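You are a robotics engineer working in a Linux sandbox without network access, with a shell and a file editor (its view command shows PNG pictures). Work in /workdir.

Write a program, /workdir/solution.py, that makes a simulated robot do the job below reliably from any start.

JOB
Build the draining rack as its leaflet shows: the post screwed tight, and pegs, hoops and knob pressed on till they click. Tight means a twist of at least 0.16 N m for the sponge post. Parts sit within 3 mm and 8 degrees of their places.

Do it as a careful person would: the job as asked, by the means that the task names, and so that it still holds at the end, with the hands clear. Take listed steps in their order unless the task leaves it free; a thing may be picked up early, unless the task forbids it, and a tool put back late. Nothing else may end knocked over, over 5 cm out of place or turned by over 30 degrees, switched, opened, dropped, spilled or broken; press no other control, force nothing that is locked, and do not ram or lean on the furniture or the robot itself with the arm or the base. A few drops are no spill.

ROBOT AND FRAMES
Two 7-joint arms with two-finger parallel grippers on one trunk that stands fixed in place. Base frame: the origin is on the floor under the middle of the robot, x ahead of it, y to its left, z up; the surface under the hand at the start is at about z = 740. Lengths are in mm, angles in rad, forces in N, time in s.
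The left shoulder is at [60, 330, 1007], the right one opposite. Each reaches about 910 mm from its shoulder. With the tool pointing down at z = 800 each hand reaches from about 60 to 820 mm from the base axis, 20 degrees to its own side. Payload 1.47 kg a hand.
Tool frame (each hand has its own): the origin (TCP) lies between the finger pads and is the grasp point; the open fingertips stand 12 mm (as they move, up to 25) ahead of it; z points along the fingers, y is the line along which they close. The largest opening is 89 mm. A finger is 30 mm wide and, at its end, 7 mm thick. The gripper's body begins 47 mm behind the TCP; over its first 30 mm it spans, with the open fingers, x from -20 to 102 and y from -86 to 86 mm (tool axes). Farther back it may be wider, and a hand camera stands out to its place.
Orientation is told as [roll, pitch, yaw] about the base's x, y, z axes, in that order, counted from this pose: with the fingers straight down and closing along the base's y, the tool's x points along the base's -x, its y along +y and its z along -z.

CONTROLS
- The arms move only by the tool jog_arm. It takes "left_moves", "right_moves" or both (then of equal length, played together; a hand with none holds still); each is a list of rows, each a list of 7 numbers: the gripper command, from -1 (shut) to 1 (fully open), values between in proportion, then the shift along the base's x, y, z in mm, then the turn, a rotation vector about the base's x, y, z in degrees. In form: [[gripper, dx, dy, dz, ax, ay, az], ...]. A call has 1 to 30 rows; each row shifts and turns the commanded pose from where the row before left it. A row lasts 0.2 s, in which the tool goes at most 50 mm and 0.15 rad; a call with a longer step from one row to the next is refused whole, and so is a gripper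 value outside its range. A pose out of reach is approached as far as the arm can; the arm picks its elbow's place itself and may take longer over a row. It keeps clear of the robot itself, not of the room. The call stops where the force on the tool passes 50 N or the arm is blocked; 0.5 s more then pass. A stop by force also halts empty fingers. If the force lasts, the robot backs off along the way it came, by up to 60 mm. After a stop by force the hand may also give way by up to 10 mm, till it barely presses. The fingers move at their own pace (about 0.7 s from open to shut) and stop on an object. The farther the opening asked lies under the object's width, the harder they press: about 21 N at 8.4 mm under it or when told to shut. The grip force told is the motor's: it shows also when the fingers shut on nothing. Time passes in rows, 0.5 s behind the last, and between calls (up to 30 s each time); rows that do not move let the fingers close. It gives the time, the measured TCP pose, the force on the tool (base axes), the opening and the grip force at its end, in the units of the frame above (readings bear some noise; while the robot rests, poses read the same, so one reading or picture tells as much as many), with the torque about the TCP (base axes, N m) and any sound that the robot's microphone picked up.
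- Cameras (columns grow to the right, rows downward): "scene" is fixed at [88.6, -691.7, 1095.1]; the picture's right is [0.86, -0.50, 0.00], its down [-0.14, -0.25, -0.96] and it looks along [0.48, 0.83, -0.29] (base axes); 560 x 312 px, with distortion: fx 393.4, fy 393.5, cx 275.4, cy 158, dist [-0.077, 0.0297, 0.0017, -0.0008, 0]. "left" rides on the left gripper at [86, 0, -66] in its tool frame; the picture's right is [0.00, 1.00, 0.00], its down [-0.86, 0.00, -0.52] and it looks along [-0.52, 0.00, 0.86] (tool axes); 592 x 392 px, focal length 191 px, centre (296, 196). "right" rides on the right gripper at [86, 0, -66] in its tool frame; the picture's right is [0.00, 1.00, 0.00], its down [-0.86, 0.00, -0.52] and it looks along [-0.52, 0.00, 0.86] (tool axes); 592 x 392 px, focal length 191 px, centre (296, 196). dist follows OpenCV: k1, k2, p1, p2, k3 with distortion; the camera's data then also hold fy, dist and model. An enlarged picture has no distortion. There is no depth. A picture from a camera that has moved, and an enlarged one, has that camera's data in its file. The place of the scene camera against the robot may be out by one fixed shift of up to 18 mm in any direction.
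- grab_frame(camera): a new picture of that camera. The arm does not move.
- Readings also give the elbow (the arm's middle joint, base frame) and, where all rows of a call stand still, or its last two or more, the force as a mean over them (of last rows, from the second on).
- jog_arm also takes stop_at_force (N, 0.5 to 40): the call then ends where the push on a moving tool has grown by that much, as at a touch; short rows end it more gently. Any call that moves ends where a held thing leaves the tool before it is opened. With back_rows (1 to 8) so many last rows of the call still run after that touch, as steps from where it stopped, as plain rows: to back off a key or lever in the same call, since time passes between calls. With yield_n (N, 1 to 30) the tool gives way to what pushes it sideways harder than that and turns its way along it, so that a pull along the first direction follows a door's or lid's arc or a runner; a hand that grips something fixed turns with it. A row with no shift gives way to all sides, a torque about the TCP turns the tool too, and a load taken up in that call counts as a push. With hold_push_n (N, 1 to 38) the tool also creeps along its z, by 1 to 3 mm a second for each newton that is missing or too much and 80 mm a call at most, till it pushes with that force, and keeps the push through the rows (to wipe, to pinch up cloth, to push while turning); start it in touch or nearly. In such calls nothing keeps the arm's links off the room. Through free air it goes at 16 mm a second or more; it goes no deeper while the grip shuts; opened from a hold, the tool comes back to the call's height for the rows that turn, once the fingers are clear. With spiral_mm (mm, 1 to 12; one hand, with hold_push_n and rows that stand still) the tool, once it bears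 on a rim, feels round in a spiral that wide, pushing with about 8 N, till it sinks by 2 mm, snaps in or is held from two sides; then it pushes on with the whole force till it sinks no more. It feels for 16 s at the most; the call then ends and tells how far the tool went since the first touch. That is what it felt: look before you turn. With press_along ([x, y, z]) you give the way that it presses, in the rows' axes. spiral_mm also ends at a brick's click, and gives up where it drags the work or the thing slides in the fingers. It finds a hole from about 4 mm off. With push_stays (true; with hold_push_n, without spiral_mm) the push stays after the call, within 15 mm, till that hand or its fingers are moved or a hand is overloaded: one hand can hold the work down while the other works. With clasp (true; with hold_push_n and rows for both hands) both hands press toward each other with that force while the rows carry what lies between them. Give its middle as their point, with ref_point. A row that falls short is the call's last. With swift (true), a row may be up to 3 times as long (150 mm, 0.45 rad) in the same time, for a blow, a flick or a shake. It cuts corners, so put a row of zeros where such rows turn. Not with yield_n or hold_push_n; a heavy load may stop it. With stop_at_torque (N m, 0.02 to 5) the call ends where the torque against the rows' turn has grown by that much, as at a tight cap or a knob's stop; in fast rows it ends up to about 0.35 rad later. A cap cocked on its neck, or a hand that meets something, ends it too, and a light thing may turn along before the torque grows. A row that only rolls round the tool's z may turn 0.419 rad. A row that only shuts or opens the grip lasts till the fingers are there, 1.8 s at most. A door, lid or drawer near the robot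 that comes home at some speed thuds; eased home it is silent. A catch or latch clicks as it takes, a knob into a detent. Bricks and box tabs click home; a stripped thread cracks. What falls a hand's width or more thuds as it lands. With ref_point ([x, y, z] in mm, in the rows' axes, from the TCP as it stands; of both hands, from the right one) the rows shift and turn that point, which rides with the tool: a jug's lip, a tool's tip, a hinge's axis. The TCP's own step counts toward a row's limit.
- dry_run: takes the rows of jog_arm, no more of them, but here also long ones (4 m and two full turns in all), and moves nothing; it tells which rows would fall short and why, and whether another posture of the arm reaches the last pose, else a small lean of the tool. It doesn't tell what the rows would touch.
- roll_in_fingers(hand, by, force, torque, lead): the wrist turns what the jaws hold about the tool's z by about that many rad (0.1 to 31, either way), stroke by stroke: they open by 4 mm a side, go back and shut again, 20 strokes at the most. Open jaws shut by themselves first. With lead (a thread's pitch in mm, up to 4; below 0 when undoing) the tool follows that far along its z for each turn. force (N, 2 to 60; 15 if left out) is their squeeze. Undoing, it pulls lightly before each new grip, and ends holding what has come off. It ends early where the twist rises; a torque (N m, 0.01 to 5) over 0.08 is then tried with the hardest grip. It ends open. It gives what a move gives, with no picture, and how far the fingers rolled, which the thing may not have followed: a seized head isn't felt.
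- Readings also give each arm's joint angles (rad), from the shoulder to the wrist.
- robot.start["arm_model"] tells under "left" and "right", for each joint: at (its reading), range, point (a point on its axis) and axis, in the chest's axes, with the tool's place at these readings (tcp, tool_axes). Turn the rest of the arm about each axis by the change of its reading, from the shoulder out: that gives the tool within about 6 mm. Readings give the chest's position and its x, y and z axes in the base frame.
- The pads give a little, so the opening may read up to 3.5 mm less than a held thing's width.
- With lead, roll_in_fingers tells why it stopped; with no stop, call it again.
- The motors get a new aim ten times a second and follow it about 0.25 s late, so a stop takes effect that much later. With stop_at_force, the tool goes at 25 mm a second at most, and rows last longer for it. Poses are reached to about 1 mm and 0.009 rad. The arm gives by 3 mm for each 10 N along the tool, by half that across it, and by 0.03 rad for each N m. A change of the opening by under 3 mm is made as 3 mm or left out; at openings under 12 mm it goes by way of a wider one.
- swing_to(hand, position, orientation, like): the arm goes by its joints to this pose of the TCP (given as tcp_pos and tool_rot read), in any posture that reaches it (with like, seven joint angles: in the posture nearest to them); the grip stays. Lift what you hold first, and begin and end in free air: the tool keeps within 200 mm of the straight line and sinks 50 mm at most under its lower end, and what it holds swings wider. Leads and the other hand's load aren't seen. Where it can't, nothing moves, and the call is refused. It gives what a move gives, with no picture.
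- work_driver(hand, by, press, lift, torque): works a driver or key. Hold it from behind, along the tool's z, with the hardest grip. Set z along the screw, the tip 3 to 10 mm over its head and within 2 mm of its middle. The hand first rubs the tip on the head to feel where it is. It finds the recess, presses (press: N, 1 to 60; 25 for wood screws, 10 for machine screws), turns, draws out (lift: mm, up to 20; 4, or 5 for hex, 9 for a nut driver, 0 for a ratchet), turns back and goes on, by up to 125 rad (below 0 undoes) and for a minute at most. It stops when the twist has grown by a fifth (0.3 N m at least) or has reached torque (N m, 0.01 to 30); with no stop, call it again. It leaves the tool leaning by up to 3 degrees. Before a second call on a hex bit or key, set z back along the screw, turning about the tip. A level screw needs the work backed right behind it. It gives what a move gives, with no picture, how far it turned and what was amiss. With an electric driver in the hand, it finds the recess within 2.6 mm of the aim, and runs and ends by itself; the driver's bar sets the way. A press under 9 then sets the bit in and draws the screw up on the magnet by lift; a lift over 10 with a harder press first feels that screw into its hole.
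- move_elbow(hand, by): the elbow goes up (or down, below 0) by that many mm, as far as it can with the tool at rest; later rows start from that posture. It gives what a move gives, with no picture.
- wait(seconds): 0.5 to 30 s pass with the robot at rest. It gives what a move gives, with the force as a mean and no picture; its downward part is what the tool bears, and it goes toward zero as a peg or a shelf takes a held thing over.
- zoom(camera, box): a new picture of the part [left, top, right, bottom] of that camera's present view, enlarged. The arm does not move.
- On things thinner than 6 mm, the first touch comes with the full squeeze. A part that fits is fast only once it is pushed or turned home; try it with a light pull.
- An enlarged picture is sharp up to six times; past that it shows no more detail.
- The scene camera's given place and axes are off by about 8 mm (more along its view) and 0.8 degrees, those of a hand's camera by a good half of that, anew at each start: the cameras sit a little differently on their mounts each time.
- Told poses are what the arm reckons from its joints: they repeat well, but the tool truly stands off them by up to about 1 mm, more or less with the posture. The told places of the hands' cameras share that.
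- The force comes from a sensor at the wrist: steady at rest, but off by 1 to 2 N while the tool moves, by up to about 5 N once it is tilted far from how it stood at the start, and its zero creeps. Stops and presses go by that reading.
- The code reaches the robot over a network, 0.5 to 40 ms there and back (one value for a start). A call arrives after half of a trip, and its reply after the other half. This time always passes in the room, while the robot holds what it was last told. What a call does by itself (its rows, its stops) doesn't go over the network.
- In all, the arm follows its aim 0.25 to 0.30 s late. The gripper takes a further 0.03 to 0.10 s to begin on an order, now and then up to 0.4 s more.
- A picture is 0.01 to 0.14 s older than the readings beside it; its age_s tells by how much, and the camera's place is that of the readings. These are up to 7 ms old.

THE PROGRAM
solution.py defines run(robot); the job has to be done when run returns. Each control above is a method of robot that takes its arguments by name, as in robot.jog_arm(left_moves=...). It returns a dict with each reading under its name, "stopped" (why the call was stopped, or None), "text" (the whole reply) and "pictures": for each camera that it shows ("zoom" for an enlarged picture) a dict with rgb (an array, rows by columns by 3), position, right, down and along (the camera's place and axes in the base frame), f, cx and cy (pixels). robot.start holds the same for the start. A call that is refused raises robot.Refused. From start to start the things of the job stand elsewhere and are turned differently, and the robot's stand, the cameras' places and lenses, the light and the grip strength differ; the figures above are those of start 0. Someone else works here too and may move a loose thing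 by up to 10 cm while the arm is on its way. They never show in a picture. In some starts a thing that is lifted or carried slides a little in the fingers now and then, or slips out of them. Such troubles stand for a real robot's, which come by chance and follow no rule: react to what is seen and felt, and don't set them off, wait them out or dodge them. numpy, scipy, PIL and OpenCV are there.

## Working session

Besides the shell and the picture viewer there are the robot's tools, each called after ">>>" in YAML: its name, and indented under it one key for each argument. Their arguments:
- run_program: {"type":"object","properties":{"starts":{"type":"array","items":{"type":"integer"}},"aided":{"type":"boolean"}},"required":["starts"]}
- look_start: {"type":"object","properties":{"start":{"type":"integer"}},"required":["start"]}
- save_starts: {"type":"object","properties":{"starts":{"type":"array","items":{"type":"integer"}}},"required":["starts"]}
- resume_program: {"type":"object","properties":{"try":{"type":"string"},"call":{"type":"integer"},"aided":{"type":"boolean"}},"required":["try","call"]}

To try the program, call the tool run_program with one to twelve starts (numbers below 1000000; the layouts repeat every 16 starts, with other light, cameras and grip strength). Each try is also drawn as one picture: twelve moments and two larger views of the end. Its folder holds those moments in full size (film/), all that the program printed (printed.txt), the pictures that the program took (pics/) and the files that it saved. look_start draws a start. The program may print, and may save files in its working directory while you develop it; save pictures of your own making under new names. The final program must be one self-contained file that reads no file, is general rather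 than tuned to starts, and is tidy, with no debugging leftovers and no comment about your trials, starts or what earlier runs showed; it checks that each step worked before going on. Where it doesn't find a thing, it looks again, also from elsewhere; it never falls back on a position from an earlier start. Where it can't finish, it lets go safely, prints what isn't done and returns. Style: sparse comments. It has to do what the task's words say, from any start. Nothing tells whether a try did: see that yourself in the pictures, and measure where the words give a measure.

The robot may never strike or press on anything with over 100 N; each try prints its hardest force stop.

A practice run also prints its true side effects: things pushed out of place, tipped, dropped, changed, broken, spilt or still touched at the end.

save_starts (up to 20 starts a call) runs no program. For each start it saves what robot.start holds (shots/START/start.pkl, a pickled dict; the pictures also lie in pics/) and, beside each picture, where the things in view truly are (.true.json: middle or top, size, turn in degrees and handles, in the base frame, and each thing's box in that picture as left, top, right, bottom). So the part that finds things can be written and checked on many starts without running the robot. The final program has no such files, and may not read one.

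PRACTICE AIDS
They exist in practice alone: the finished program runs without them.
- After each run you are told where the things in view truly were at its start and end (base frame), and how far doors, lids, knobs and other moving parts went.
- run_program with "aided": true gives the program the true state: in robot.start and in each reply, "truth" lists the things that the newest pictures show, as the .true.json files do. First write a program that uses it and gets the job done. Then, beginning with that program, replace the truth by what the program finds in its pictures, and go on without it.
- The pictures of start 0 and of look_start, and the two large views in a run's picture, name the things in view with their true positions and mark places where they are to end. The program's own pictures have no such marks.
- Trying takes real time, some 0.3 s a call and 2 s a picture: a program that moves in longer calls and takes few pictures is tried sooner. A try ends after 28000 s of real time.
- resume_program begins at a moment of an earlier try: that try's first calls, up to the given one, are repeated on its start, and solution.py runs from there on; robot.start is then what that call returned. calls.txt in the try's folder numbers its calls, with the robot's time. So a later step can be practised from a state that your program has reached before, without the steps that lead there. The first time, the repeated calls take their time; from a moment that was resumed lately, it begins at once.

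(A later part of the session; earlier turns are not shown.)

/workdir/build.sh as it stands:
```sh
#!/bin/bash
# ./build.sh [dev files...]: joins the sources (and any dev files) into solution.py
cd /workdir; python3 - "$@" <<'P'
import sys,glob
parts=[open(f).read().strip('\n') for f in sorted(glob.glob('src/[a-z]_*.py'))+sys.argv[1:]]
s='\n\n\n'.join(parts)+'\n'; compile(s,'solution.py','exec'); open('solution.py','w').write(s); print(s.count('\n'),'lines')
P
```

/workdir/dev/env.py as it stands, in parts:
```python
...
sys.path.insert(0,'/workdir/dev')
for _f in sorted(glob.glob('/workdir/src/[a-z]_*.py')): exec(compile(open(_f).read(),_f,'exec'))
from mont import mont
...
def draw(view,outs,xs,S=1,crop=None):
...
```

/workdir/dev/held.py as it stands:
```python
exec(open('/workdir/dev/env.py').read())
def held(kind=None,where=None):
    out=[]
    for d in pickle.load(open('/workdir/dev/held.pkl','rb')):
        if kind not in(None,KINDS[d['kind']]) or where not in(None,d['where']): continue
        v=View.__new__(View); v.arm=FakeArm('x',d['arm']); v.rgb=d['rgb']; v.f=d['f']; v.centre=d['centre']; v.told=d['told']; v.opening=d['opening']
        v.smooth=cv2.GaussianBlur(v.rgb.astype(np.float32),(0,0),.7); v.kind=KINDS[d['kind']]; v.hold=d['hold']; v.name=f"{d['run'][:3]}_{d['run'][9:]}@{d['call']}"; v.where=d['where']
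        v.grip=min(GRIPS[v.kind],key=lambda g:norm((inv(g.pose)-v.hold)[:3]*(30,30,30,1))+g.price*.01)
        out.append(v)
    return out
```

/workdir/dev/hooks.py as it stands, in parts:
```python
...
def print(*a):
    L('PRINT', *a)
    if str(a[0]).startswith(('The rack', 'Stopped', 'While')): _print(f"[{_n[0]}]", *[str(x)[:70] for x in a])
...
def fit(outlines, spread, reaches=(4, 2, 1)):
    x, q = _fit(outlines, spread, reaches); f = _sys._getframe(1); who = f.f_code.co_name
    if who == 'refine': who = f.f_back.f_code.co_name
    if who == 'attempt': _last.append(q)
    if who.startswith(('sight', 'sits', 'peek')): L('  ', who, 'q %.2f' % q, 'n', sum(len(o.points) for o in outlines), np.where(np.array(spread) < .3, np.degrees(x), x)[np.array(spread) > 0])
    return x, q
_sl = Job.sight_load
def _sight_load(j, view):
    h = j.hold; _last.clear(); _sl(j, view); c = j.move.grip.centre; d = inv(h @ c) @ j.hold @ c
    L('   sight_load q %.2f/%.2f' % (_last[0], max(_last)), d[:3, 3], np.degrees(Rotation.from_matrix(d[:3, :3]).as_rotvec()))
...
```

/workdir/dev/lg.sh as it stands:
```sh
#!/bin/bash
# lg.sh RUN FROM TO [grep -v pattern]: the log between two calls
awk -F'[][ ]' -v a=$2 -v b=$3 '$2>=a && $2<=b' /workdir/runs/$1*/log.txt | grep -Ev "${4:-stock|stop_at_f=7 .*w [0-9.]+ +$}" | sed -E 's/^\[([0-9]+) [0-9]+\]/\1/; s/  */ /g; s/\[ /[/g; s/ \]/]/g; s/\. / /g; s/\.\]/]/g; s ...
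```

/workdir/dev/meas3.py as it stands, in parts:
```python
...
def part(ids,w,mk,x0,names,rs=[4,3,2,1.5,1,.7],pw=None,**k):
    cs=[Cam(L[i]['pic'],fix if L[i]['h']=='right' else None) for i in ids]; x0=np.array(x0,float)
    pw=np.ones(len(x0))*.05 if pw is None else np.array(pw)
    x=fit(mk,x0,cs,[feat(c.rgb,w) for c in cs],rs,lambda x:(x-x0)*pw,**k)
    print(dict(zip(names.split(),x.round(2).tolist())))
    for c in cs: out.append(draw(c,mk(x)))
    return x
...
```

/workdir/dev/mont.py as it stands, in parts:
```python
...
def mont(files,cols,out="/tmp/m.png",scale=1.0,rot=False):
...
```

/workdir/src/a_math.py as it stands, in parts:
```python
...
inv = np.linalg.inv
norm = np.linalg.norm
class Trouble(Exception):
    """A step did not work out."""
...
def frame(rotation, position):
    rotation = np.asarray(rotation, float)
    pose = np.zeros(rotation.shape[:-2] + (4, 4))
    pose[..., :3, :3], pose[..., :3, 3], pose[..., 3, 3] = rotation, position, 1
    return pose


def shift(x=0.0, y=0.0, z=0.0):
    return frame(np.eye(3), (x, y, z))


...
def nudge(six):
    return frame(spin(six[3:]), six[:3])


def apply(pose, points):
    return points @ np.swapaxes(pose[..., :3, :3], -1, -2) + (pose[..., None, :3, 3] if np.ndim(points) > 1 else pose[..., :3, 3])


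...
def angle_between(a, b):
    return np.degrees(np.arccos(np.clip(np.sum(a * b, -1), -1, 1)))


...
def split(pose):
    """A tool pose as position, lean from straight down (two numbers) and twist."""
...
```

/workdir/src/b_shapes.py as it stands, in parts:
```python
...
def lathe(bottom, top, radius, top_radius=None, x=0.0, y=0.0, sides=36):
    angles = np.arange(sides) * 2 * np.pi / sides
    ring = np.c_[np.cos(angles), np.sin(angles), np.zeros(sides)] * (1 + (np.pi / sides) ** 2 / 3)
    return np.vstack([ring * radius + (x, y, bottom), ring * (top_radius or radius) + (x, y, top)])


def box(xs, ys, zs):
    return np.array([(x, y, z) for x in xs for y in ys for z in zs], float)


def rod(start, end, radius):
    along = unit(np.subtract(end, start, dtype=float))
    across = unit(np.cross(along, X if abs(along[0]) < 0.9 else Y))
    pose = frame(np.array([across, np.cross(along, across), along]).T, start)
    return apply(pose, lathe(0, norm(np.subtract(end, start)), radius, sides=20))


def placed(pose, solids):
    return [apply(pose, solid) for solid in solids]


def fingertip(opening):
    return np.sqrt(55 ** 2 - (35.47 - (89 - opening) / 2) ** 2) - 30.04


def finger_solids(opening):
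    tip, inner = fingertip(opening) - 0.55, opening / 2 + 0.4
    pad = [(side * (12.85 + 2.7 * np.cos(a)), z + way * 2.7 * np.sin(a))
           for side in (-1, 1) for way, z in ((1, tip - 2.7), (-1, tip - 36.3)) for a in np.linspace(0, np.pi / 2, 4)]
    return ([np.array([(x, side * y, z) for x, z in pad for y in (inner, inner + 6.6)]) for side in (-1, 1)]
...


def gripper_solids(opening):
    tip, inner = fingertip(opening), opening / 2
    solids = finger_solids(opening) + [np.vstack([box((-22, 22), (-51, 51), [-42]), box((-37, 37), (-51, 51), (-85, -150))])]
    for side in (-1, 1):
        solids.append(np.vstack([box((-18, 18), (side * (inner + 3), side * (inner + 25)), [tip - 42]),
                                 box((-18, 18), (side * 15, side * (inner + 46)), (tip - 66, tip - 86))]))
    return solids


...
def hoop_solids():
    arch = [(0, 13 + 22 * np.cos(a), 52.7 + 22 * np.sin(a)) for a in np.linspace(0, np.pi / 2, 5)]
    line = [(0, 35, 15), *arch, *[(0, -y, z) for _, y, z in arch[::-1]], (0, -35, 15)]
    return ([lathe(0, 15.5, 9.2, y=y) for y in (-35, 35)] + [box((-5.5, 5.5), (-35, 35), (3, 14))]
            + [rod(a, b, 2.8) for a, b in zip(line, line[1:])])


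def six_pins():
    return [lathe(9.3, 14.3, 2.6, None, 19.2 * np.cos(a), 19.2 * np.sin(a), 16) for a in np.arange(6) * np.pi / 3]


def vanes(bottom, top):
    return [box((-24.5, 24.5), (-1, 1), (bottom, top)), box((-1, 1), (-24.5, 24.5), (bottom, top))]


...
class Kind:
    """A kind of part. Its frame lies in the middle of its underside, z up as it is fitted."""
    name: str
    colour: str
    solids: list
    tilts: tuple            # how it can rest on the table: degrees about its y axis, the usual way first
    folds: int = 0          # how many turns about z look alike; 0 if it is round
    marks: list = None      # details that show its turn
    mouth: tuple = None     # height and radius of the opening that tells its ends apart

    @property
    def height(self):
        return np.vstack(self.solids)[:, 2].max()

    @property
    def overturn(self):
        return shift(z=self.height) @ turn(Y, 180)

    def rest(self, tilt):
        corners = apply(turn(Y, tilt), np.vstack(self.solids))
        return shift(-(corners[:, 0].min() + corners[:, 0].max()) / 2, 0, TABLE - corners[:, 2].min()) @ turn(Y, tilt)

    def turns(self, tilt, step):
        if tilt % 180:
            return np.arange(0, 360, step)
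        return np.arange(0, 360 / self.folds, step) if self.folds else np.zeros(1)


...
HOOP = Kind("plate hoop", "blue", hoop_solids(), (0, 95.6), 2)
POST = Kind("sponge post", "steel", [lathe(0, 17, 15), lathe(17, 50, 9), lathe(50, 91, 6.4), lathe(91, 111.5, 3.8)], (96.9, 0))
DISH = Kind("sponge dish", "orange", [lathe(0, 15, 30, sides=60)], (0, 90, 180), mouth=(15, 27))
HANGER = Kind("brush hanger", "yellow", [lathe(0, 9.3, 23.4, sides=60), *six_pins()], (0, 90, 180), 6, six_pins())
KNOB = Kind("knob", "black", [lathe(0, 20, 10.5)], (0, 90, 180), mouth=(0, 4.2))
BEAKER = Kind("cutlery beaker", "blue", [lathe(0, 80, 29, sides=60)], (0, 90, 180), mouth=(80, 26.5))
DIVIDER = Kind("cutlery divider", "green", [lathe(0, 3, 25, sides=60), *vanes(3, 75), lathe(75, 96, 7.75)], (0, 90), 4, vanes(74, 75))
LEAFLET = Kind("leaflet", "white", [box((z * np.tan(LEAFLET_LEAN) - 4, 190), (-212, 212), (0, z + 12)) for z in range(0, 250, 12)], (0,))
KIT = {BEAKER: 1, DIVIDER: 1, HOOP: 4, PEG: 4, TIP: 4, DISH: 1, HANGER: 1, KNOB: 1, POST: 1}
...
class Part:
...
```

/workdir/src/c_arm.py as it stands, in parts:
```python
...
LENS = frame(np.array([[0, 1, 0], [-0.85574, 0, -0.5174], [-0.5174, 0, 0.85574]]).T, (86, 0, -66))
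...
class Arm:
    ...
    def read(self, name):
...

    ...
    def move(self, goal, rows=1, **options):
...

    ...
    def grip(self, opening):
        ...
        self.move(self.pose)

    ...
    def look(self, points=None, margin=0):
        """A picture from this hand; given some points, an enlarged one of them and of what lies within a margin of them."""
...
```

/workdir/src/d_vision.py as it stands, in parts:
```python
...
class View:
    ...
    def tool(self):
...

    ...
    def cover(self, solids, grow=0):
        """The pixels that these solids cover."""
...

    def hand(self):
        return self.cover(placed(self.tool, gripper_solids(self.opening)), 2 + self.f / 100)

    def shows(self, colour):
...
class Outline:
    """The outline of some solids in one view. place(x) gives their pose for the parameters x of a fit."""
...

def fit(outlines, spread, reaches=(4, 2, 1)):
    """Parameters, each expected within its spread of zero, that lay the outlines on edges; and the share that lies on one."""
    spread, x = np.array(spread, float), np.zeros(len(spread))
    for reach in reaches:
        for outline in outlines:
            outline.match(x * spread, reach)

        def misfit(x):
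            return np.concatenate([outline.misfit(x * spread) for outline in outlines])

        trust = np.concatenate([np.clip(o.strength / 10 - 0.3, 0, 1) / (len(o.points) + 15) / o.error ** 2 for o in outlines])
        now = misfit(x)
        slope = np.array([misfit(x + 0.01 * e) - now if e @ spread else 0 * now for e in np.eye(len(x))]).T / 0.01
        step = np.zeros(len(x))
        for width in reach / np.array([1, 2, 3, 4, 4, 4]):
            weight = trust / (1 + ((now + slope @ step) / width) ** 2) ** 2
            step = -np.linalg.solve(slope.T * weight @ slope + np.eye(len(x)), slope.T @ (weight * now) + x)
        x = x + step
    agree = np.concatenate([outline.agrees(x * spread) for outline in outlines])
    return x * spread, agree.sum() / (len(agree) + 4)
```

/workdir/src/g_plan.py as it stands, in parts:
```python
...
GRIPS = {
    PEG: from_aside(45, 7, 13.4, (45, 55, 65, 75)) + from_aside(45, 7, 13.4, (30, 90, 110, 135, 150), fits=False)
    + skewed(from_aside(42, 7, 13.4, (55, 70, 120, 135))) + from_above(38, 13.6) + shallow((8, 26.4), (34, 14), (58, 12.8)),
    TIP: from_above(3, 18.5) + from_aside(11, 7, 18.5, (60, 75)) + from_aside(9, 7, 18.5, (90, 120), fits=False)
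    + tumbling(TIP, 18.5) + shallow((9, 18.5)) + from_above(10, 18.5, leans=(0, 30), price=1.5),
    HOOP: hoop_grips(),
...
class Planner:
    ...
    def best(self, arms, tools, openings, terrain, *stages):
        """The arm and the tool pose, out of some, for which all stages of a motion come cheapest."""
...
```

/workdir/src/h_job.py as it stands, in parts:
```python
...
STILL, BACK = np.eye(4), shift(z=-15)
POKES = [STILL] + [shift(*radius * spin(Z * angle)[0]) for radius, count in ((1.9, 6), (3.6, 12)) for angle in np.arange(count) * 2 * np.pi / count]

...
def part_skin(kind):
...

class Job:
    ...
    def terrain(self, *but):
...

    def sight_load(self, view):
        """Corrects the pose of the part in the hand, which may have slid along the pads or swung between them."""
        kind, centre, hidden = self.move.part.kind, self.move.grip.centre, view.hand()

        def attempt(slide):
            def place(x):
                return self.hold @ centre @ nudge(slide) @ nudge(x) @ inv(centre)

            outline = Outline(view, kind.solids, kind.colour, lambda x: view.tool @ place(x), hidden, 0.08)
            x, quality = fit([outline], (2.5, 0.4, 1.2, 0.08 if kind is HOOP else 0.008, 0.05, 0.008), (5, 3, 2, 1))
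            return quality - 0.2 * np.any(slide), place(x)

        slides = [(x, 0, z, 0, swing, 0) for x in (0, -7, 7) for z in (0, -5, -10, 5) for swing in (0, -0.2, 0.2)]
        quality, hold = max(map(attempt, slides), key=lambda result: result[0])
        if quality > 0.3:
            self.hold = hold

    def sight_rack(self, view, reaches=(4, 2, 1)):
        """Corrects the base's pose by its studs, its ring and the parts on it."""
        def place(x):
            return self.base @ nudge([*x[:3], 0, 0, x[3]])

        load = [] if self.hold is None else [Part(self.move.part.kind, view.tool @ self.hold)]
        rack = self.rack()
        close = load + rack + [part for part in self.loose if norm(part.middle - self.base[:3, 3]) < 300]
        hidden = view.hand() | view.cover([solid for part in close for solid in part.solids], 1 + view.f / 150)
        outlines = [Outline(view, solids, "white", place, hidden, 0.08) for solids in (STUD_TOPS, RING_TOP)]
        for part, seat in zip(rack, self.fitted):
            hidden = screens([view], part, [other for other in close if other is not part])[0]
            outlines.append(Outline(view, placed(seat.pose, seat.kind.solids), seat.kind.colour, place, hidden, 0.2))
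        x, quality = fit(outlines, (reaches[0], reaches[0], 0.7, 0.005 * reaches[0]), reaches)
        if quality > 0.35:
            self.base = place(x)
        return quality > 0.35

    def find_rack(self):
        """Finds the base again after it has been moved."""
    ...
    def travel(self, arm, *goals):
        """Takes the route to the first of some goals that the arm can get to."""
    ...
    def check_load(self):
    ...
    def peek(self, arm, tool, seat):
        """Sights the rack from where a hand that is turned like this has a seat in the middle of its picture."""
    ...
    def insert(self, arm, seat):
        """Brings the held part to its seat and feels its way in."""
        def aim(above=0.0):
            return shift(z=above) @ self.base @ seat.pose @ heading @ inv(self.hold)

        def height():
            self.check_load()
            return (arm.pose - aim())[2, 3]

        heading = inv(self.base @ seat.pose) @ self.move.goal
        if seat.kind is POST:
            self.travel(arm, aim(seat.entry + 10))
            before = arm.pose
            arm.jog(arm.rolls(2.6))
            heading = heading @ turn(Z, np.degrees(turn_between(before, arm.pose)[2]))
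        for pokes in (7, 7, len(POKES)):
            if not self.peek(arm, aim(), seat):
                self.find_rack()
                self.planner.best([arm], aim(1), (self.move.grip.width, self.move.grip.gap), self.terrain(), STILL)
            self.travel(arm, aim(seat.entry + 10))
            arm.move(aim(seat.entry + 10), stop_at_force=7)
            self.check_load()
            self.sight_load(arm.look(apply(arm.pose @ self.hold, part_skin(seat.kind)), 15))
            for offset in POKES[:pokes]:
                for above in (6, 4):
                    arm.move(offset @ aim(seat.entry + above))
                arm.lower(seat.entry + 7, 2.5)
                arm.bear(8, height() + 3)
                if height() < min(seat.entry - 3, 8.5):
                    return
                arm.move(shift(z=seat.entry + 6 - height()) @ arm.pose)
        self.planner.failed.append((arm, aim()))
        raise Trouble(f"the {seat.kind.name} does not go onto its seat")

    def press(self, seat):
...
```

```bash
cd /workdir && python3 - <<'E'
import re
def sub(f,a,b):
    s=open(f).read(); assert s.count(a)==1,(f,a,s.count(a)); open(f,'w').write(s.replace(a,b))
B='src/b_shapes.py'
sub(B,"13 + 22 * np.cos(a), 52.7 + 22 * np.sin(a)","13.25 + 21.75 * np.cos(a), 52.85 + 21.75 * np.sin(a)")
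sub(B,"lathe(0, 15.5, 9.2, y=y) for y in (-35, 35)] + [box((-5.5, 5.5), (-35, 35), (3, 14))]","lathe(0, 16.1, 9.5, y=y) for y in (-35, 35)] + [box((-5.9, 5.9), (-35, 35), (2, 13.8))]")
sub(B,"rod(a, b, 2.8)","rod(a, b, 2.85)")
sub(B,"lathe(9.3, 14.3, 2.6, None, 19.2 * np.cos(a), 19.2 * np.sin(a), 16)","lathe(8.3, 13.2, 2.7, None, 18.9 * np.cos(a), 18.9 * np.sin(a), 16)")
sub(B,"box((-24.5, 24.5), (-1, 1), (bottom, top)), box((-1, 1), (-24.5, 24.5), (bottom, top))","box((-23.6, 23.6), (-1, 1), (bottom, top)), box((-1, 1), (-23.6, 23.6), (bottom, top))")
sub(B,"lathe(0, 9.3, 23.4, sides=60)","lathe(0, 8.3, 23.3, sides=60)")
sub(B,"lathe(0, 20, 10.5)","lathe(0, 19.3, 10.4)")
sub(B,"[lathe(0, 80, 29, sides=60)], (0, 90, 180), mouth=(80, 26.5))","[lathe(0, 79.3, 29, 28.8, sides=60)], (0, 90, 180), mouth=(79.3, 26.5))")
sub(B,"[lathe(0, 3, 25, sides=60), *vanes(3, 75), lathe(75, 96, 7.75)], (0, 90), 4, vanes(74, 75))","[lathe(0, 4.6, 24.7, sides=60), *vanes(4.6, 74.5), lathe(74.5, 96.2, 7.7)],\n               (0, 90), 4, vanes(73.5, 74.5))")
sub(B,"[lathe(0, 17, 15), lathe(17, 50, 9), lathe(50, 91, 6.4), lathe(91, 111.5, 3.8)], (96.9, 0))","[lathe(0, 17, 14.9), lathe(17, 50, 8.9), lathe(50, 91, 6.4), lathe(91, 111.5, 3.9)],\n            (96.9, 0), faces=(lathe(16.7, 16.8, 14.9), lathe(91, 91.1, 5.35), lathe(112, 112.1, 2.7)))")
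sub(B,"    mouth: tuple = None     # height and radius of the opening that tells its ends apart\n","    mouth: tuple = None     # height and radius of the opening that tells its ends apart\n    faces: tuple = ()       # flat faces that shine\n")
sub(B,'''def gripper_solids(opening):
    tip, inner = fingertip(opening), opening / 2
    solids = finger_solids(opening) + [np.vstack([box((-22, 22), (-51, 51), [-42]), box((-37, 37), (-51, 51), (-85, -150))])]
    for side in (-1, 1):
        solids.append(np.vstack([box((-18, 18), (side * (inner + 3), side * (inner + 25)), [tip - 42]),
                                 box((-18, 18), (side * 15, side * (inner + 46)), (tip - 66, tip - 86))]))
    return solids
''','''def gripper_solids(opening):
    """The fingers, their links and, last, the body."""
    tip, inner = fingertip(opening), opening / 2
    links = [np.vstack([box((-18, 18), (side * (inner + 3), side * (inner + 25)), [tip - 42]),
                        box((-18, 18), (side * 15, side * (inner + 46)), (tip - 66, tip - 86))]) for side in (-1, 1)]
    return finger_solids(opening) + links + [np.vstack([box((-22, 22), (-51, 51), [-42]), box((-37, 37), (-51, 51), (-85, -150))])]
''')
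D='src/d_vision.py'
sub(D,'''    def hand(self):
        return self.cover(placed(self.tool, gripper_solids(self.opening)), 2 + self.f / 100)
''','''    def hand(self, body=True):
        return self.cover(placed(self.tool, gripper_solids(self.opening)[:None if body else -1]), 2 + self.f / 100)
''')
sub(D,"def fit(outlines, spread, reaches=(4, 2, 1)):","def fit(outlines, spread, reaches=(4, 2, 1), start=0.0):")
sub(D,"    spread, x = np.array(spread, float), np.zeros(len(spread))\n","    spread = np.array(spread, float)\n    x = start / np.maximum(spread, 1e-9)\n")
H='src/h_job.py'
s=open(H).read(); a=s.index('    def sight_load'); b=s.index('    def sight_rack')
s=s[:a]+'''    def sight_load(self, view):
        """Corrects the pose of the part in the hand, which may have slid along the pads or swung between them."""
        def hold(x):
            return self.hold @ centre @ nudge(x) @ inv(centre)

        kind, centre, hidden = self.move.part.kind, self.move.grip.centre, view.hand(body=False)
        looks = [(kind.solids, kind.colour, 0.08)] + [([face], "white", 0.15) for face in kind.faces]
        outlines = [Outline(view, solids, colour, lambda x: view.tool @ hold(x), hidden, error) for solids, colour, error in looks]
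        spread = np.array([2.5, 0.4, 1.2, 0.08 if kind is HOOP else 0.008, 0.05, 0.008])
        x, quality = fit(outlines, spread, (5, 3, 2, 1))
        for slides in SLIDES:
            if quality < 0.8:
                fits = [fit(outlines, spread * (2, 1, 4, 1, 3, 1), (5, 3, 2, 1), slide) for slide in slides]
                fits = [(x, quality)] + [(y, share - 0.1 - 0.01 * norm(y / spread)) for y, share in fits]
                x, quality = max(fits, key=lambda result: result[1])
        if quality > 0.3:
            self.hold = hold(x)
        return quality > 0.3

'''+s[b:]
s=s.replace("POKES = [STILL]","SLIDES = [np.array([(x, 0, z, 0, swing, 0) for x in (0, -7, 7) for z in (0, -6, -12, 6) for swing in swings])\n          for swings in ((0, -0.15, 0.15), (-0.3, 0.3, -0.45, 0.45))]\nPOKES = [STILL]")
open(H,'w').write(s)
E
cat > dev/loadtest.py <<'E'
exec(open('/workdir/dev/held.py').read())
rng=np.random.default_rng(1)
def job(v,hold):
    j=Job.__new__(Job); j.hold=hold; j.move=types.SimpleNamespace(part=Part(v.kind,np.eye(4)),grip=v.grip); return j
def diff(a,b):
    d=inv(a)@b; return np.r_[d[[0,2],3],np.degrees(Rotation.from_matrix(d[:3,:3]).as_rotvec())[1]] 
_fit=fit; Q=[]
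def fit(*a):
    r=_fit(*a); Q.append(r[1]); return r
for k in KIT:
    if len(sys.argv)>2 and k.name.split()[-1] not in sys.argv[2:]: continue
    V=[v for v in held(k) if v.name[:3]>='022' and not(k is POST and v.name in('024_35@669','024_35@733','024_35@891','024_35@937','024_35@999','024_35@1061','024_35@1217'))]
    V=V[::len(V)//12+1]; t=time.time(); N=[];E=[];q0=[]
    for v in V:
        j=job(v,v.hold); Q.clear(); j.sight_load(v); true=j.hold; q0.append(Q[0]); c=v.grip.centre; c=frame(c[:3,:3],c[:3,3]*(1,1,0)); N.append(diff(v.hold@c,true@c))
        for _ in range(int(sys.argv[1])):
            s=np.array([rng.uniform(-7,7),0,rng.uniform(-10,3),0,rng.uniform(-.3,.3),0]); ce=v.grip.centre
            j=job(v,true@ce@inv(nudge(s))@inv(ce)); j.sight_load(v); E.append(diff(true@c,j.hold@c))
    N=np.array(N); print(k.name,len(V),'%.0fs'%(time.time()-t),'q0',np.sort(np.round(q0,2))[:5],'nominal mean',N.mean(0),'max',abs(N).max(0))
    if E: E=abs(np.array(E)); print('     slid: median',np.median(E,0),'75%',np.percentile(E,75,0),'90%',np.percentile(E,90,0),'share x<2: %.2f'%(E[:,0]<2).mean())
E
export OMP_NUM_THREADS=1; (python3 dev/loadtest.py 2 peg tip hoop > /tmp/a.txt 2>&1 &) ; timeout 560 python3 dev/loadtest.py 3 post dish hanger knob beaker divider; sleep 20; cat /tmp/a.txt
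```

```text
cutlery beaker 5 4s q0 [0.38 0.67 0.79 0.89 0.91] nominal mean [-0.77 -0.7  -0.04] max [1.5  1.28 0.34]
     slid: median [0.11 0.15 0.41] 75% [0.29 0.27 1.01] 90% [0.52 0.34 1.63] share x<2: 1.00
cutlery divider 5 4s q0 [0.85 0.9  0.91 0.95 0.96] nominal mean [-0.13 -0.13  0.49] max [0.59 0.47 1.36]
     slid: median [0.04 0.63 0.24] 75% [0.26 1.76 0.77] 90% [0.57 3.91 1.55] share x<2: 0.93
sponge dish 5 3s q0 [0.89 0.89 0.95 0.96 0.97] nominal mean [ 0.23 -0.79 -0.4 ] max [0.91 1.33 0.88]
     slid: median [0.32 0.24 1.56] 75% [0.63 0.5  2.82] 90% [1.34 1.19 3.92] share x<2: 0.93
brush hanger 5 5s q0 [0.82 0.82 0.88 0.91 0.92] nominal mean [0.17 0.24 0.25] max [0.73 0.5  0.66]
     slid: median [0.34 0.6  0.99] 75% [0.58 0.79 2.31] 90% [0.72 1.19 2.88] share x<2: 1.00
knob 5 2s q0 [0.83 0.83 0.9  0.9  0.92] nominal mean [-0.08  0.16 -0.08] max [0.75 0.71 0.81]
     slid: median [0.65 1.24 4.93] 75% [1.19 3.33 7.6 ] 90% [1.44 3.84 8.16] share x<2: 1.00
sponge post 11 38s q0 [0.34 0.48 0.56 0.66 0.67] nominal mean [0.52 0.46 0.23] max [3.51 4.36 6.1 ]
     slid: median [0.27 0.35 0.66] 75% [1.16 0.7  1.52] 90% [2.93 1.25 2.21] share x<2: 0.88
plate hoop 12 7s q0 [0.91 0.92 0.93 0.95 0.95] nominal mean [-0.14 -0.07  0.05] max [2.12 0.49 1.47]
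     slid: median [0.19 0.62 0.67] 75% [0.34 2.27 2.75] 90% [0.5  3.75 2.97] share x<2: 1.00
cup peg 11 5s q0 [0.85 0.88 0.88 0.88 0.89] nominal mean [-0.06  0.25  0.66] max [1.61 0.58 1.83]
     slid: median [0.29 1.35 0.62] 75% [0.51 1.92 0.85] 90% [0.81 3.16 1.37] share x<2: 1.00
peg tip 12 7s q0 [0.38 0.69 0.76 0.78 0.79] nominal mean [-0.13  0.13 -0.54] max [1.41 0.22 0.99]
     slid: median [0.7  2.22 4.87] 75% [0.98 4.59 7.01] 90% [2.1  5.65 8.85] share x<2: 0.83
```

```bash
cd /workdir && cat > /tmp/a.py <<'E'
exec(open('/workdir/dev/held.py').read())
def job(v,hold):
    j=Job.__new__(Job); j.hold=hold; j.move=types.SimpleNamespace(part=Part(v.kind,np.eye(4)),grip=v.grip); return j
_fit=fit; Q=[]
def fit(*a):
    r=_fit(*a); Q.append(r[1]); return r
ims=[]
for v in held(POST):
    if v.name[:3]<'022' : continue
    h=inv(v.grip.pose) if v.name in('024_35@669','024_35@733','024_35@891','024_35@999','024_35@1061','024_35@1217') else v.hold
    if h is not v.hold: v.grip=GRIPS[POST][0]; h=inv(v.grip.pose)
    j=job(v,h); Q.clear(); ok=j.sight_load(v); c=v.grip.centre; d=inv(h@c)@j.hold@c
    print(v.name,v.where,ok,'%.2f %.2f'%(Q[0],max(Q)),d[:3,3],np.degrees(Rotation.from_matrix(d[:3,:3]).as_rotvec()))
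    if Q[0]<.7 and v.call not in(1061,733,891):
        o=[Outline(v,s,k,lambda x:v.tool@j.hold,v.hand(False)) for s,k in[(POST.solids,'steel')]+[([f],'white') for f in POST.faces]]
        im=draw(v,o,[None]*4,2)[:,440:740]; cv2.putText(im,v.name,(2,14),0,.5,(0,255,0),1); ims.append(im[:700])
mont(ims[:12],6,scale=.9)
E
python3 /tmp/a.py
```

```text
022_20@469 put_down True 0.66 0.71 [ 1.83 -0.02  0.43] [-0.1  -0.68 -0.  ]Traceback (most recent call last):
  File "/tmp/a.py", line 14, in <module>
    if Q[0]<.7 and v.call not in(1061,733,891):
                   ^^^^^^
AttributeError: 'View' object has no attribute 'call'
```

View /tmp/m.png

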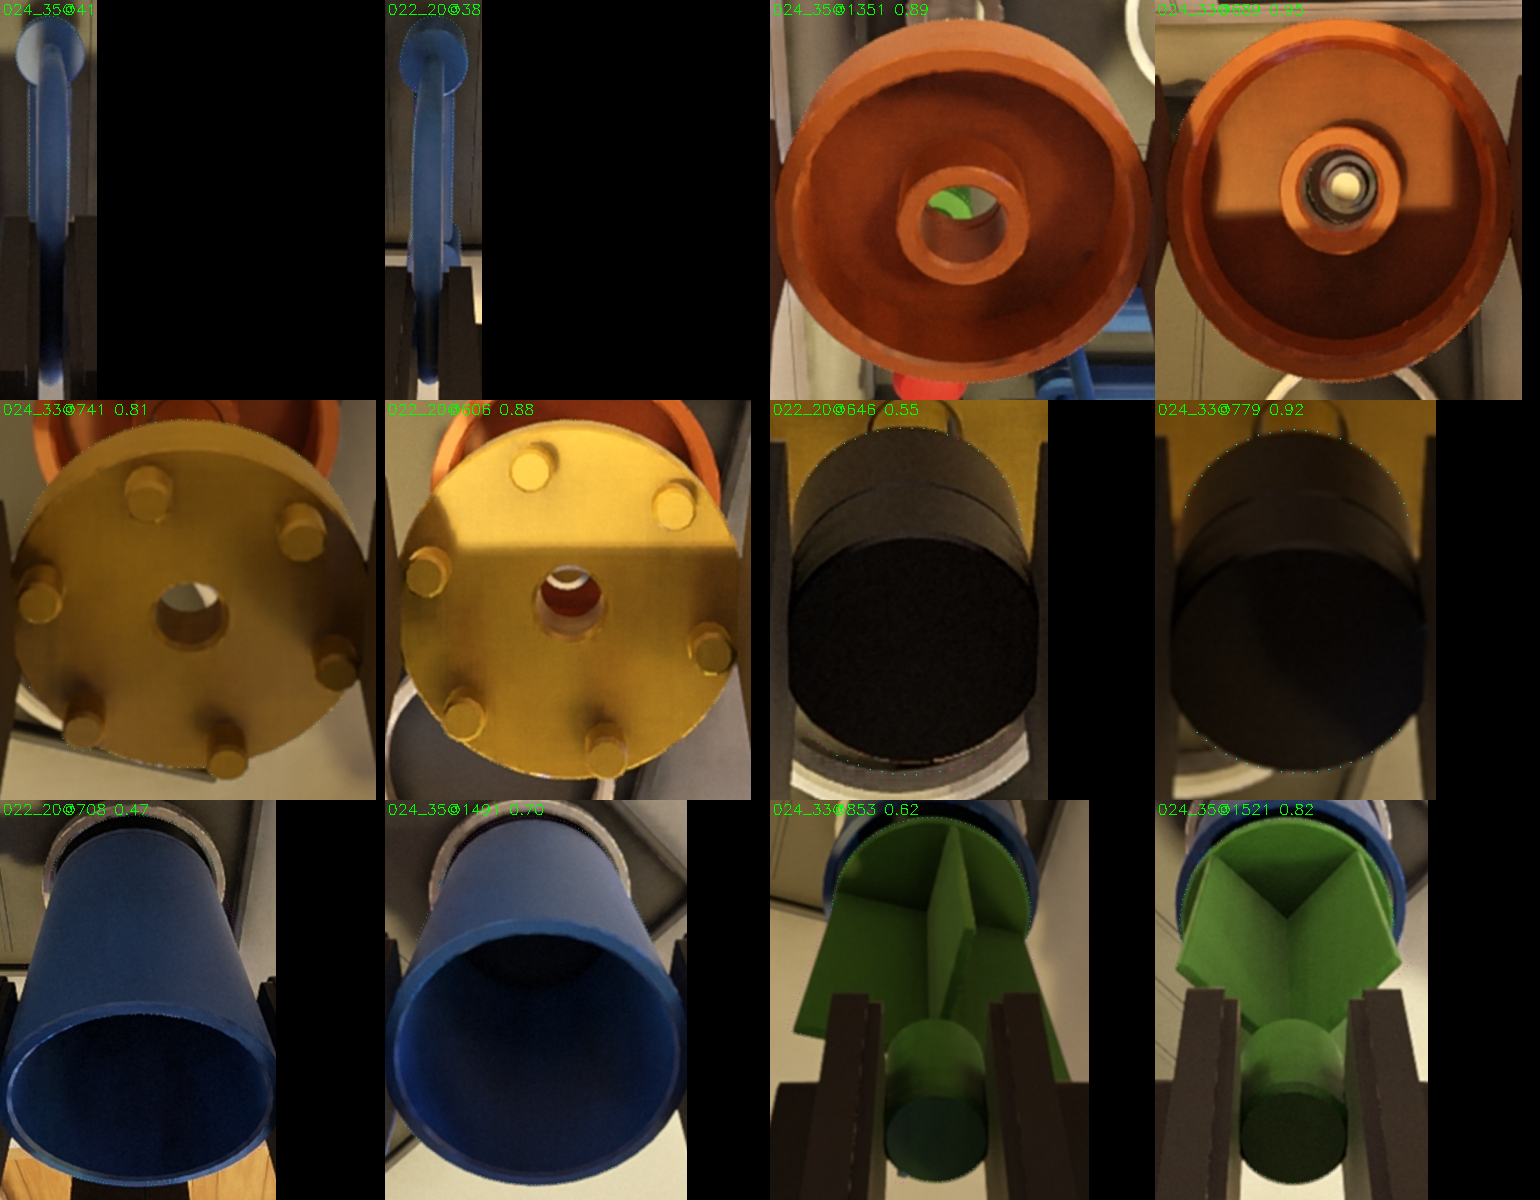

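```bash
cd /workdir && sed -i "s/v.call not in(1061,733,891)/v.name[7:] not in('1061','733','891')/" /tmp/a.py && python3 /tmp/a.py
```

```text
022_20@469 put_down True 0.66 0.71 [ 1.83 -0.02  0.43] [-0.1  -0.68 -0.  ]
022_20@492 insert True 0.69 0.71 [-0.07 -0.04  0.93] [ 0.1  -0.18  0.  ]
024_32@510 put_down True 0.67 0.68 [ 0.56 -0.13  0.  ] [ 0.  -0.4 -0. ]
024_32@538 insert True 0.77 0.78 [-0.35 -0.07  0.71] [ 0.1  -0.68 -0.  ]
024_33@561 put_down True 0.56 0.56 [ 1.02 -0.02 -1.13] [0.01 1.7  0.  ]
024_33@591 insert True 0.76 0.77 [-0.43 -0.06  0.23] [-0.15 -0.94 -0.  ]
024_34@543 put_down True 0.48 0.67 [ 1.9  -0.14  4.32] [ 0.5  -2.63  0.03]
024_34@568 insert True 0.77 0.77 [-0.48  0.01  0.35] [-0.16 -0.74 -0.  ]
024_35@580 put_down True 0.34 0.50 [ 2.33  0.   -0.56] [-0.01  6.1  -0.  ]
024_35@605 insert True 0.67 0.75 [ 0.81  0.06 -0.6 ] [-0.11  1.65 -0.  ]
024_35@669 insert True 0.68 0.72 [ 1.1   0.03 -1.08] [0.12 1.69 0.  ]
024_35@733 insert True 0.72 0.75 [ 1.1   0.02 -1.27] [ 0.11  1.97 -0.  ]
024_35@891 put_down True 0.62 0.62 [ 1.32 -0.04 -1.16] [ 0.11  1.87 -0.  ]
024_35@937 insert True 0.21 0.50 [ 1.31 -0.01 -5.14] [ 0.28 24.59 -0.06]
024_35@999 insert False 0.10 0.31 [0. 0. 0.] [0. 0. 0.]
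024_35@1061 insert False 0.07 0.28 [0. 0. 0.] [0. 0. 0.]
024_35@1217 put_down False 0.14 0.21 [0. 0. 0.] [0. 0. 0.]
024_35@1263 insert True 0.74 0.75 [-0.55  0.01  0.03] [ 0.18 -0.6   0.  ]
```

```bash
cd /workdir && cat > dev/ed.py <<'E'
def sub(f,a,b):
    f=[g for g in __import__('glob').glob('/workdir/src/'+f+'_*.py')][0]
    s=open(f).read(); assert s.count(a)==1,(f,a,s.count(a)); open(f,'w').write(s.replace(a,b))
E
python3 - <<'E'
exec(open('/workdir/dev/ed.py').read())
sub('h','''        looks = [(kind.solids, kind.colour, 0.08)] + [([face], "white", 0.15) for face in kind.faces]
''','''        eye = apply(inv(self.hold), LENS[:3, 3])
        looks = [(kind.solids, kind.colour, 0.08)] + [([face], "white", 0.15) for face in kind.faces if face[0, 2] < eye[2] - 25]
''')
sub('h','''            if not self.peek(arm, aim(), seat):
                self.find_rack()
                self.planner.best([arm], aim(1), (self.move.grip.width, self.move.grip.gap), self.terrain(), STILL)
            self.travel(arm, aim(seat.entry + 10))
            arm.move(aim(seat.entry + 10), stop_at_force=7)
            self.check_load()
            self.sight_load(arm.look(apply(arm.pose @ self.hold, part_skin(seat.kind)), 15))
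''','''            if not self.peek(arm, aim(), seat):
                self.find_rack()
                check_room()
            for _ in range(3):
                self.travel(arm, aim(seat.entry + 10))
                arm.move(aim(seat.entry + 10), stop_at_force=7)
                self.check_load()
                seen = self.sight_load(arm.look(apply(arm.pose @ self.hold, part_skin(seat.kind)), 15))
                if seat.kind is POST and not (seen and angle_between(aim()[:3, 2], -Z) < 4):
                    raise Trouble("the post has swung between the fingers")
                if norm((arm.pose - aim(seat.entry + 10))[:3, 3]) < 5:
                    break
                check_room()
''')
sub('h','''        heading = inv(self.base @ seat.pose) @ self.move.goal
''','''        def check_room():
            self.planner.best([arm], aim(1), (self.move.grip.width, self.move.grip.gap), self.terrain(), STILL)

        heading = inv(self.base @ seat.pose) @ self.move.goal
''')
sub('h','''                arm.move(shift(z=seat.entry + 6 - height()) @ arm.pose)
''','''                arm.move(shift(z=seat.entry + 6 - height()) @ arm.pose)
            if not seen:
                break
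''')
E
python3 /tmp/a.py | grep put_down; for s in 32 33 34 35; do grep -E 'twist' runs/024_start$s*/log.txt | tail -9 | awk '{printf "%s ", $4}'; grep -E 'STEP 1[3-7]|sits q|bear' runs/024_start$s*/log.txt | sed -n '/STEP 13/,$p' | sed -E 's/^\[([0-9]+) [0-9]+\]//; s/  */ /g; s/\[ /[/g; s/bear ([0-9]+) .*-> \[[^ ]+ [^ ]+ ([^ ]+) .*/b\1:\2/; s/sits q.*\[[^ ]+ [^ ]+ ([^ ]+) ?\]/sits:\1/; s/STEP ([0-9]+).*/| \1/' | tr -d '\n'; echo; done
```

```text
022_20@469 put_down True 0.66 0.71 [ 1.83 -0.02  0.43] [-0.1  -0.68 -0.  ]
024_32@510 put_down True 0.83 0.83 [ 1.09 -0.11 -0.25] [ 0.01 -0.16  0.  ]
024_33@561 put_down True 0.66 0.72 [ 0.31 -0.02 -0.81] [-0.    0.87  0.  ]
024_34@543 put_down True 0.59 0.85 [ 1.32 -0.15  4.32] [ 0.5  -2.38  0.01]
024_35@580 put_down True 0.56 0.60 [ 1.06 -0.09  0.32] [ 0.08  0.66 -0.  ]
024_35@891 put_down True 0.62 0.62 [ 1.32 -0.04 -1.16] [ 0.11  1.87 -0.  ]
024_35@1217 put_down False 0.14 0.21 [0. 0. 0.] [0. 0. 0.]
0.173 0.185 0.118 0.107 0.170 0.213 0.222 0.231 0.291  | 13 b8:-0.9 sits:0.1 | 14 b8:-0.1 sits:-0. | 15 b8:1.5 b26:-0.4 sits:-0.1 | 16 b8:-0.4 sits:-0.8 | 17 b8:0. sits:-0.6
0.057 0.073 0.095 0.092 0.174 0.175 0.195 0.235 0.275  | 13 b8:-0.9 sits:-0.6 | 14 b8:-0.1 sits:-0.2 | 15 b8:1.2 b26:-0.4 sits:0.1 | 16 b8:-0.3 sits:-0.9 | 17 b8:-3.2 sits:-0.5
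0.267 0.313 0.302 0.216 0.224 0.184 0.137 0.032 0.309  | 13 b8:-1.1 sits:-0.1 | 14 b8:-0.6 sits:-0.2 | 15 b8:0.3 b26:-0.8 sits:0. | 16 b8:0. sits:-0.6 | 17 b8:0.7 sits:0.1
-0.010 0.050 -0.032 0.101 0.092 0.104 0.194 0.182 0.233  | 13 b8:-0.3 sits:0.1 | 14 b8:-0.2 sits:-0.2 | 15 b8:10.1 b8:10.2 b8:10.2 b8:10.2 b8:-0.3 b26:-1.7 sits:0. | 16 b8:-0.3 sits:0.2 | 17 b8:-0.6 sits:0.
```

```bash
cd /workdir && sed -n '/ screw/,/STEP 13/p' runs/024_start34*/log.txt | grep -vE 'stop_at_f=7' | sed -E 's/^\[([0-9]+) [0-9]+\]/\1/; s/  */ /g; s/\[ /[/g' | awk '/twist/{printf "%s(%s) ", $3,$5; next}{print ""; printf "%s ", substr($0,1,110)}' | tail -32
```

```text
575 screw -0.010(2.53) 
577 r 14 hold_push=5 [732.7 -208.7 835.2] F [-2. -2.6 5.8] w 12.9  
578 grip 30 30.0 0.1 [732.7 -208.6 835.2] [0.8 -0.2 -0.2] 
582 grip 0 12.9 23.9 [732.3 -208.7 835.4] [0.8 0.6 0. ] 0.000(2.64) 
584 r 14 hold_push=5 [732.7 -209. 834.3] F [-0.5 -0.7 3.9] w 12.9  
585 grip 30 30.0 0.0 [732.6 -209.1 834.2] [1. -0.2 0. ] 
589 grip 0 12.9 24.2 [732.5 -208.8 834.1] [0.8 0.4 -0.3] -0.010(2.64) 
591 r 14 hold_push=5 [732.8 -209. 833. ] F [-1.6 -0.3 5.7] w 12.9  
592 grip 30 30.0 0.1 [732.7 -209.1 833. ] [0.9 0. -0.1] 
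596 grip 0 12.9 23.8 [733.4 -208.7 832.8] [0.7 0.2 -0.1] 0.000(2.64) 
598 r 14 hold_push=5 [733.2 -208.1 831.4] F [-3. -1.3 4. ] w 12.9  0.000(-2.65) 
600 grip 30 30.0 0.0 [733.1 -208.1 831.4] [1. -0.2 -0.2] 
604 grip 0 12.9 24.5 [733.5 -208.5 832.6] [0.6 0. -0.1] -0.020(2.64) 
606 r 14 hold_push=5 [733.4 -208.5 829.9] F [-2.8 -1.9 3.2] w 12.9  0.080(-2.64) 
608 grip 27 27.0 0.2 [733.4 -208.4 829.9] [0.8 0.1 -0.2] 
614 sight_rack q 0.61 n 1055 [1.5 0.2 -0.1 0.4] 
614 sits q 0.69 n 152 [0. 0.1 0.1] 
614 tighten 
617 sight_rack q 0.81 n 602 [-0.4 1.3 -0. -0.2] 0.075(-0.47) 
622 grip 0 30.0 23.8 [728.2 -211.8 787.5] [2.1 0.2 0.4] 0.128(-0.55) 0.108(-0.62) 0.148(-0.69) 0.185(-0.76) 0.205(-0.83) 0.213(-0.89) 0.201(-0.95) 0.247(-1.01) 0.195(-1.06) 0.273(-1.12) 0.275(-1.17) 0.267(-1.23) 0.313(-1.26) 0.302(-1.31) 0.216(-1.36) 0.224(-1.39) 0.184(-1.43) 0.137(-1.47) 
659 grip 44 43.7 0.1 [727.2 -207.2 787.1] [2. 0.5 -0.1] 
664 sight_rack q 0.93 n 412 [-0.1 -0.3 0.1 0.1] 
664 sits q 0.91 n 83 [-0.1 -0. 0. ] 
664 tighten 
667 sight_rack q 0.75 n 663 [0.2 0.1 -0. -0.1] 0.032(-0.45) 
672 grip 0 29.6 23.8 [728. -212.6 787.8] [2.5 -0.6 0.6] 0.309(-0.50) 
675 grip 44 43.7 0.0 [727.6 -212.5 787.8] [2.1 0.5 0.5] 
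680 sight_rack q 0.78 n 536 [-0.3 0.1 -0. 0. ] 
680 sits q 0.89 n 83 [-0. -0.1 -0.3] 
680 STEP 13 sponge dish 
```

```bash
cd /workdir && ls runs/024_start35*/ runs/ | head -20; grep -E 'STEP|TILT' runs/024_start35*/log.txt | sed -E 's/^\[([0-9]+) [0-9]+\]/\1/; s/  */ /g; s/\[ /[/g' | head -16; dev/lg.sh 024_start35 116 142 | cut -c1-200; dev/lg.sh 024_start35 277 334 | grep -vE '^[0-9]+ (r|l) ' | cut -c1-160
```

```text
runs/:
002_start0
003_start0
004_start0
005_start0
006_start0
007_start0
008_start0
009_start0
010_start0
011_start0
012_start0
013_start16
013_start17
013_start18
013_start19
014_start20
014_start21
014_start22
014_start23
19 STEP 0 cup peg
58 TILT q 0.89 [0. 0. 0.1] [0. 0.1]
58 STEP 1 cup peg
99 TILT q 0.62 [0. 0. 0.1] [1.1 0.8]
99 STEP 2 cup peg
142 TILT q 0.88 [0. 0. 0.3] [1.3 2.5]
142 STEP 3 cup peg
203 TILT q 0.84 [0. -0. 0.1] [-0. 0.1]
203 STEP 4 peg tip
234 STEP 5 peg tip
265 STEP 6 peg tip
334 STEP 7 peg tip
399 STEP 8 plate hoop
436 TILT q 0.64 [-0. -0. 0.] [-0.5 -0.3]
436 STEP 9 plate hoop
474 TILT q 0.64 [-0. -0. 0.] [-0.4 -0.1]
118 sight_load q 0.87/0.87 [0.4 0.2 0.1] [-0.3 0.2 0]
121 r 10 f2.5 [684.2 -82.3 812] F [-0.3 0.6 -0.4] w 13.5 row 3: TOUCH 
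128 bear 8 [0.2 0.8 13.4 0.2 -0.1] -> [0 0.8 7.4 0.1 -0.1] F [0.2 0.6 0.5] 
128 13.3:3(1.9) 11.6:3(0.6) 10.3:6(1.4) 8.0:7(1.9) 7.6:7(0.6) 7.4:9(1.8) 7.4:0(0.6)
134 r 1 [684.2 -81.5 801.3] F [0.2 0.9 11.1] w 13.5 snap
135 bear 26 [0 0.8 7.4 0.1 -0.1] -> [0.2 1.3 2.8 -0.3 -0.1] F [-0.5 -0.2 0.7] snap
135 7.4:3(1.8) 7.4:6(3.2) 7.3:9(2.4) 6.7:11(1.3) 6.2:14(2.4) 2.7:12(0.9) 2.8:1(0.5)
136 grip 27 27.3 0.2 [684.3 -80.9 801.2] [-0.3 0.1 -0.3]
142 sight_rack q 0.72 n 394 [-0.7 0.3 -0 -0.1]
142 TILT q 0.88 [0 0 0.3] [1.3 2.5]
142 sits q 0.66 n 118 [0.1 0.3 0.5]
142 STEP 3 cup peg
142 MOVE cup peg [580.6 213 754] left lean 125+ skew 0 cost 8.3 [369.8 -118.2 754.8]
279 sight_rack q 0.78 n 806 [-0.7 -0.2 -0.6 0]
279 peek q 0.15 n 30 [0.4 1]
283 sight_load q 0.84/0.90 [-0.6 -0 0.2] [-0 -0.7 0]
290 bear 8 [0.5 0.6 12.4 0.2 0.2] -> [1.2 -0.4 12.2 0.2 0.5] F [0 -0.5 1.1] 
290 12.3:4(0.6) 12.2:6(0.2) 12.2:8(1.2) 12.2:1(0.5)
298 bear 8 [2.6 -0.2 12.3 -0.1 -0.1] -> [2.6 0.2 12.2 0.3 0.1] F [-0.2 -0.2 0.5] 
298 12.2:3(0.2) 12.1:6(0.6) 12.1:8(0.8) 12.2:0(0.3)
306 bear 8 [1.5 -2.1 12.3 -0 -0.1] -> [1.8 -1.9 12.2 -0 -0.2] F [-0.1 -0.5 0.5] 
306 12.2:3(0.8) 12.2:6(0.5) 12.1:8(1.2) 12.2:0(0.5)
314 bear 8 [-0.3 -0.4 12 -0 -0.1] -> [-0.4 -0.5 12 -0.1 -0.2] F [-0.2 -0.4 0.9] 
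314 12.0:3(0.1) 12.1:6(1.1) 12.0:9(1.1) 12.0:1(0.4)
327 bear 8 [-1.7 -0.3 12 0.2 0.4] -> [-0.3 0.1 -0.1 0.2 0.3] F [-0.3 0 0.7] 
327 12.0:3(0.3) 11.9:6(1.0) 6.1:-0(0.0) 2.5:0(0.2) 0.1:0(0.6) 0.1:4(0.4) 100.0:6(0.2) 100.0:9(0.7) 99.9:1(0.3)
328 grip 32 32.7 0.1 [693.8 -61.7 852.8] [0.1 0 0]
334 sight_rack q 0.84 n 798 [0.4 -0.2 0 -0.1]
334 sits q 0.84 n 99 [0 0.5 0.1]
334 STEP 7 peg tip
```

```bash
cd /workdir && ls runs/024_start35*/ | head -20; ls runs/024_start35*/film | head -30; ls runs | grep -v start; du -sh runs; df -h /workdir | tail -1
```

```text
calls.txt
film
film.png
log.txt
pics
printed.txt
solution.py
states.pkl
views.pkl
00_0s.png
01_49s.png
02_98s.png
03_139s.png
04_218s.png
05_335s.png
06_508s.png
07_659s.png
08_813s.png
09_950s.png
10_1168s.png
11_1390s.png
1.7G	runs
/dev/vda        252G  3.3G   78G   5% /
```

```bash
cd /workdir && python3 - <<'E'
s=open('dev/hooks.py').read()
s=s.replace("def fit(outlines, spread, reaches=(4, 2, 1)):\n    x, q = _fit(outlines, spread, reaches)","def fit(outlines, spread, reaches=(4, 2, 1), start=0.0):\n    x, q = _fit(outlines, spread, reaches, start)")
s=s.replace("if who == 'attempt': _last.append(q)\n    if who","if who == 'sight_load': _last.append(q)\n    elif who")
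s=s.replace("_last.clear(); _sl(j, view);","_last.clear(); r = _sl(j, view);")
s=s.replace("as_rotvec()))\nJob.sight_load","as_rotvec())); return r\nJob.sight_load")
open('dev/hooks.py','w').write(s)
E
grep -n "sight_load" dev/hooks.py | cut -c1-150; ./build.sh dev/hooks.py
```

```text
70:    if who == 'sight_load': _last.append(q)
73:_sl = Job.sight_load
74:def _sight_load(j, view):
76:    L('   sight_load q %.2f/%.2f' % (_last[0], max(_last)), d[:3, 3], np.degrees(Rotation.from_matrix(d[:3, :3]).as_rotvec())); return r
77:Job.sight_load = _sight_load
1805 lines
```

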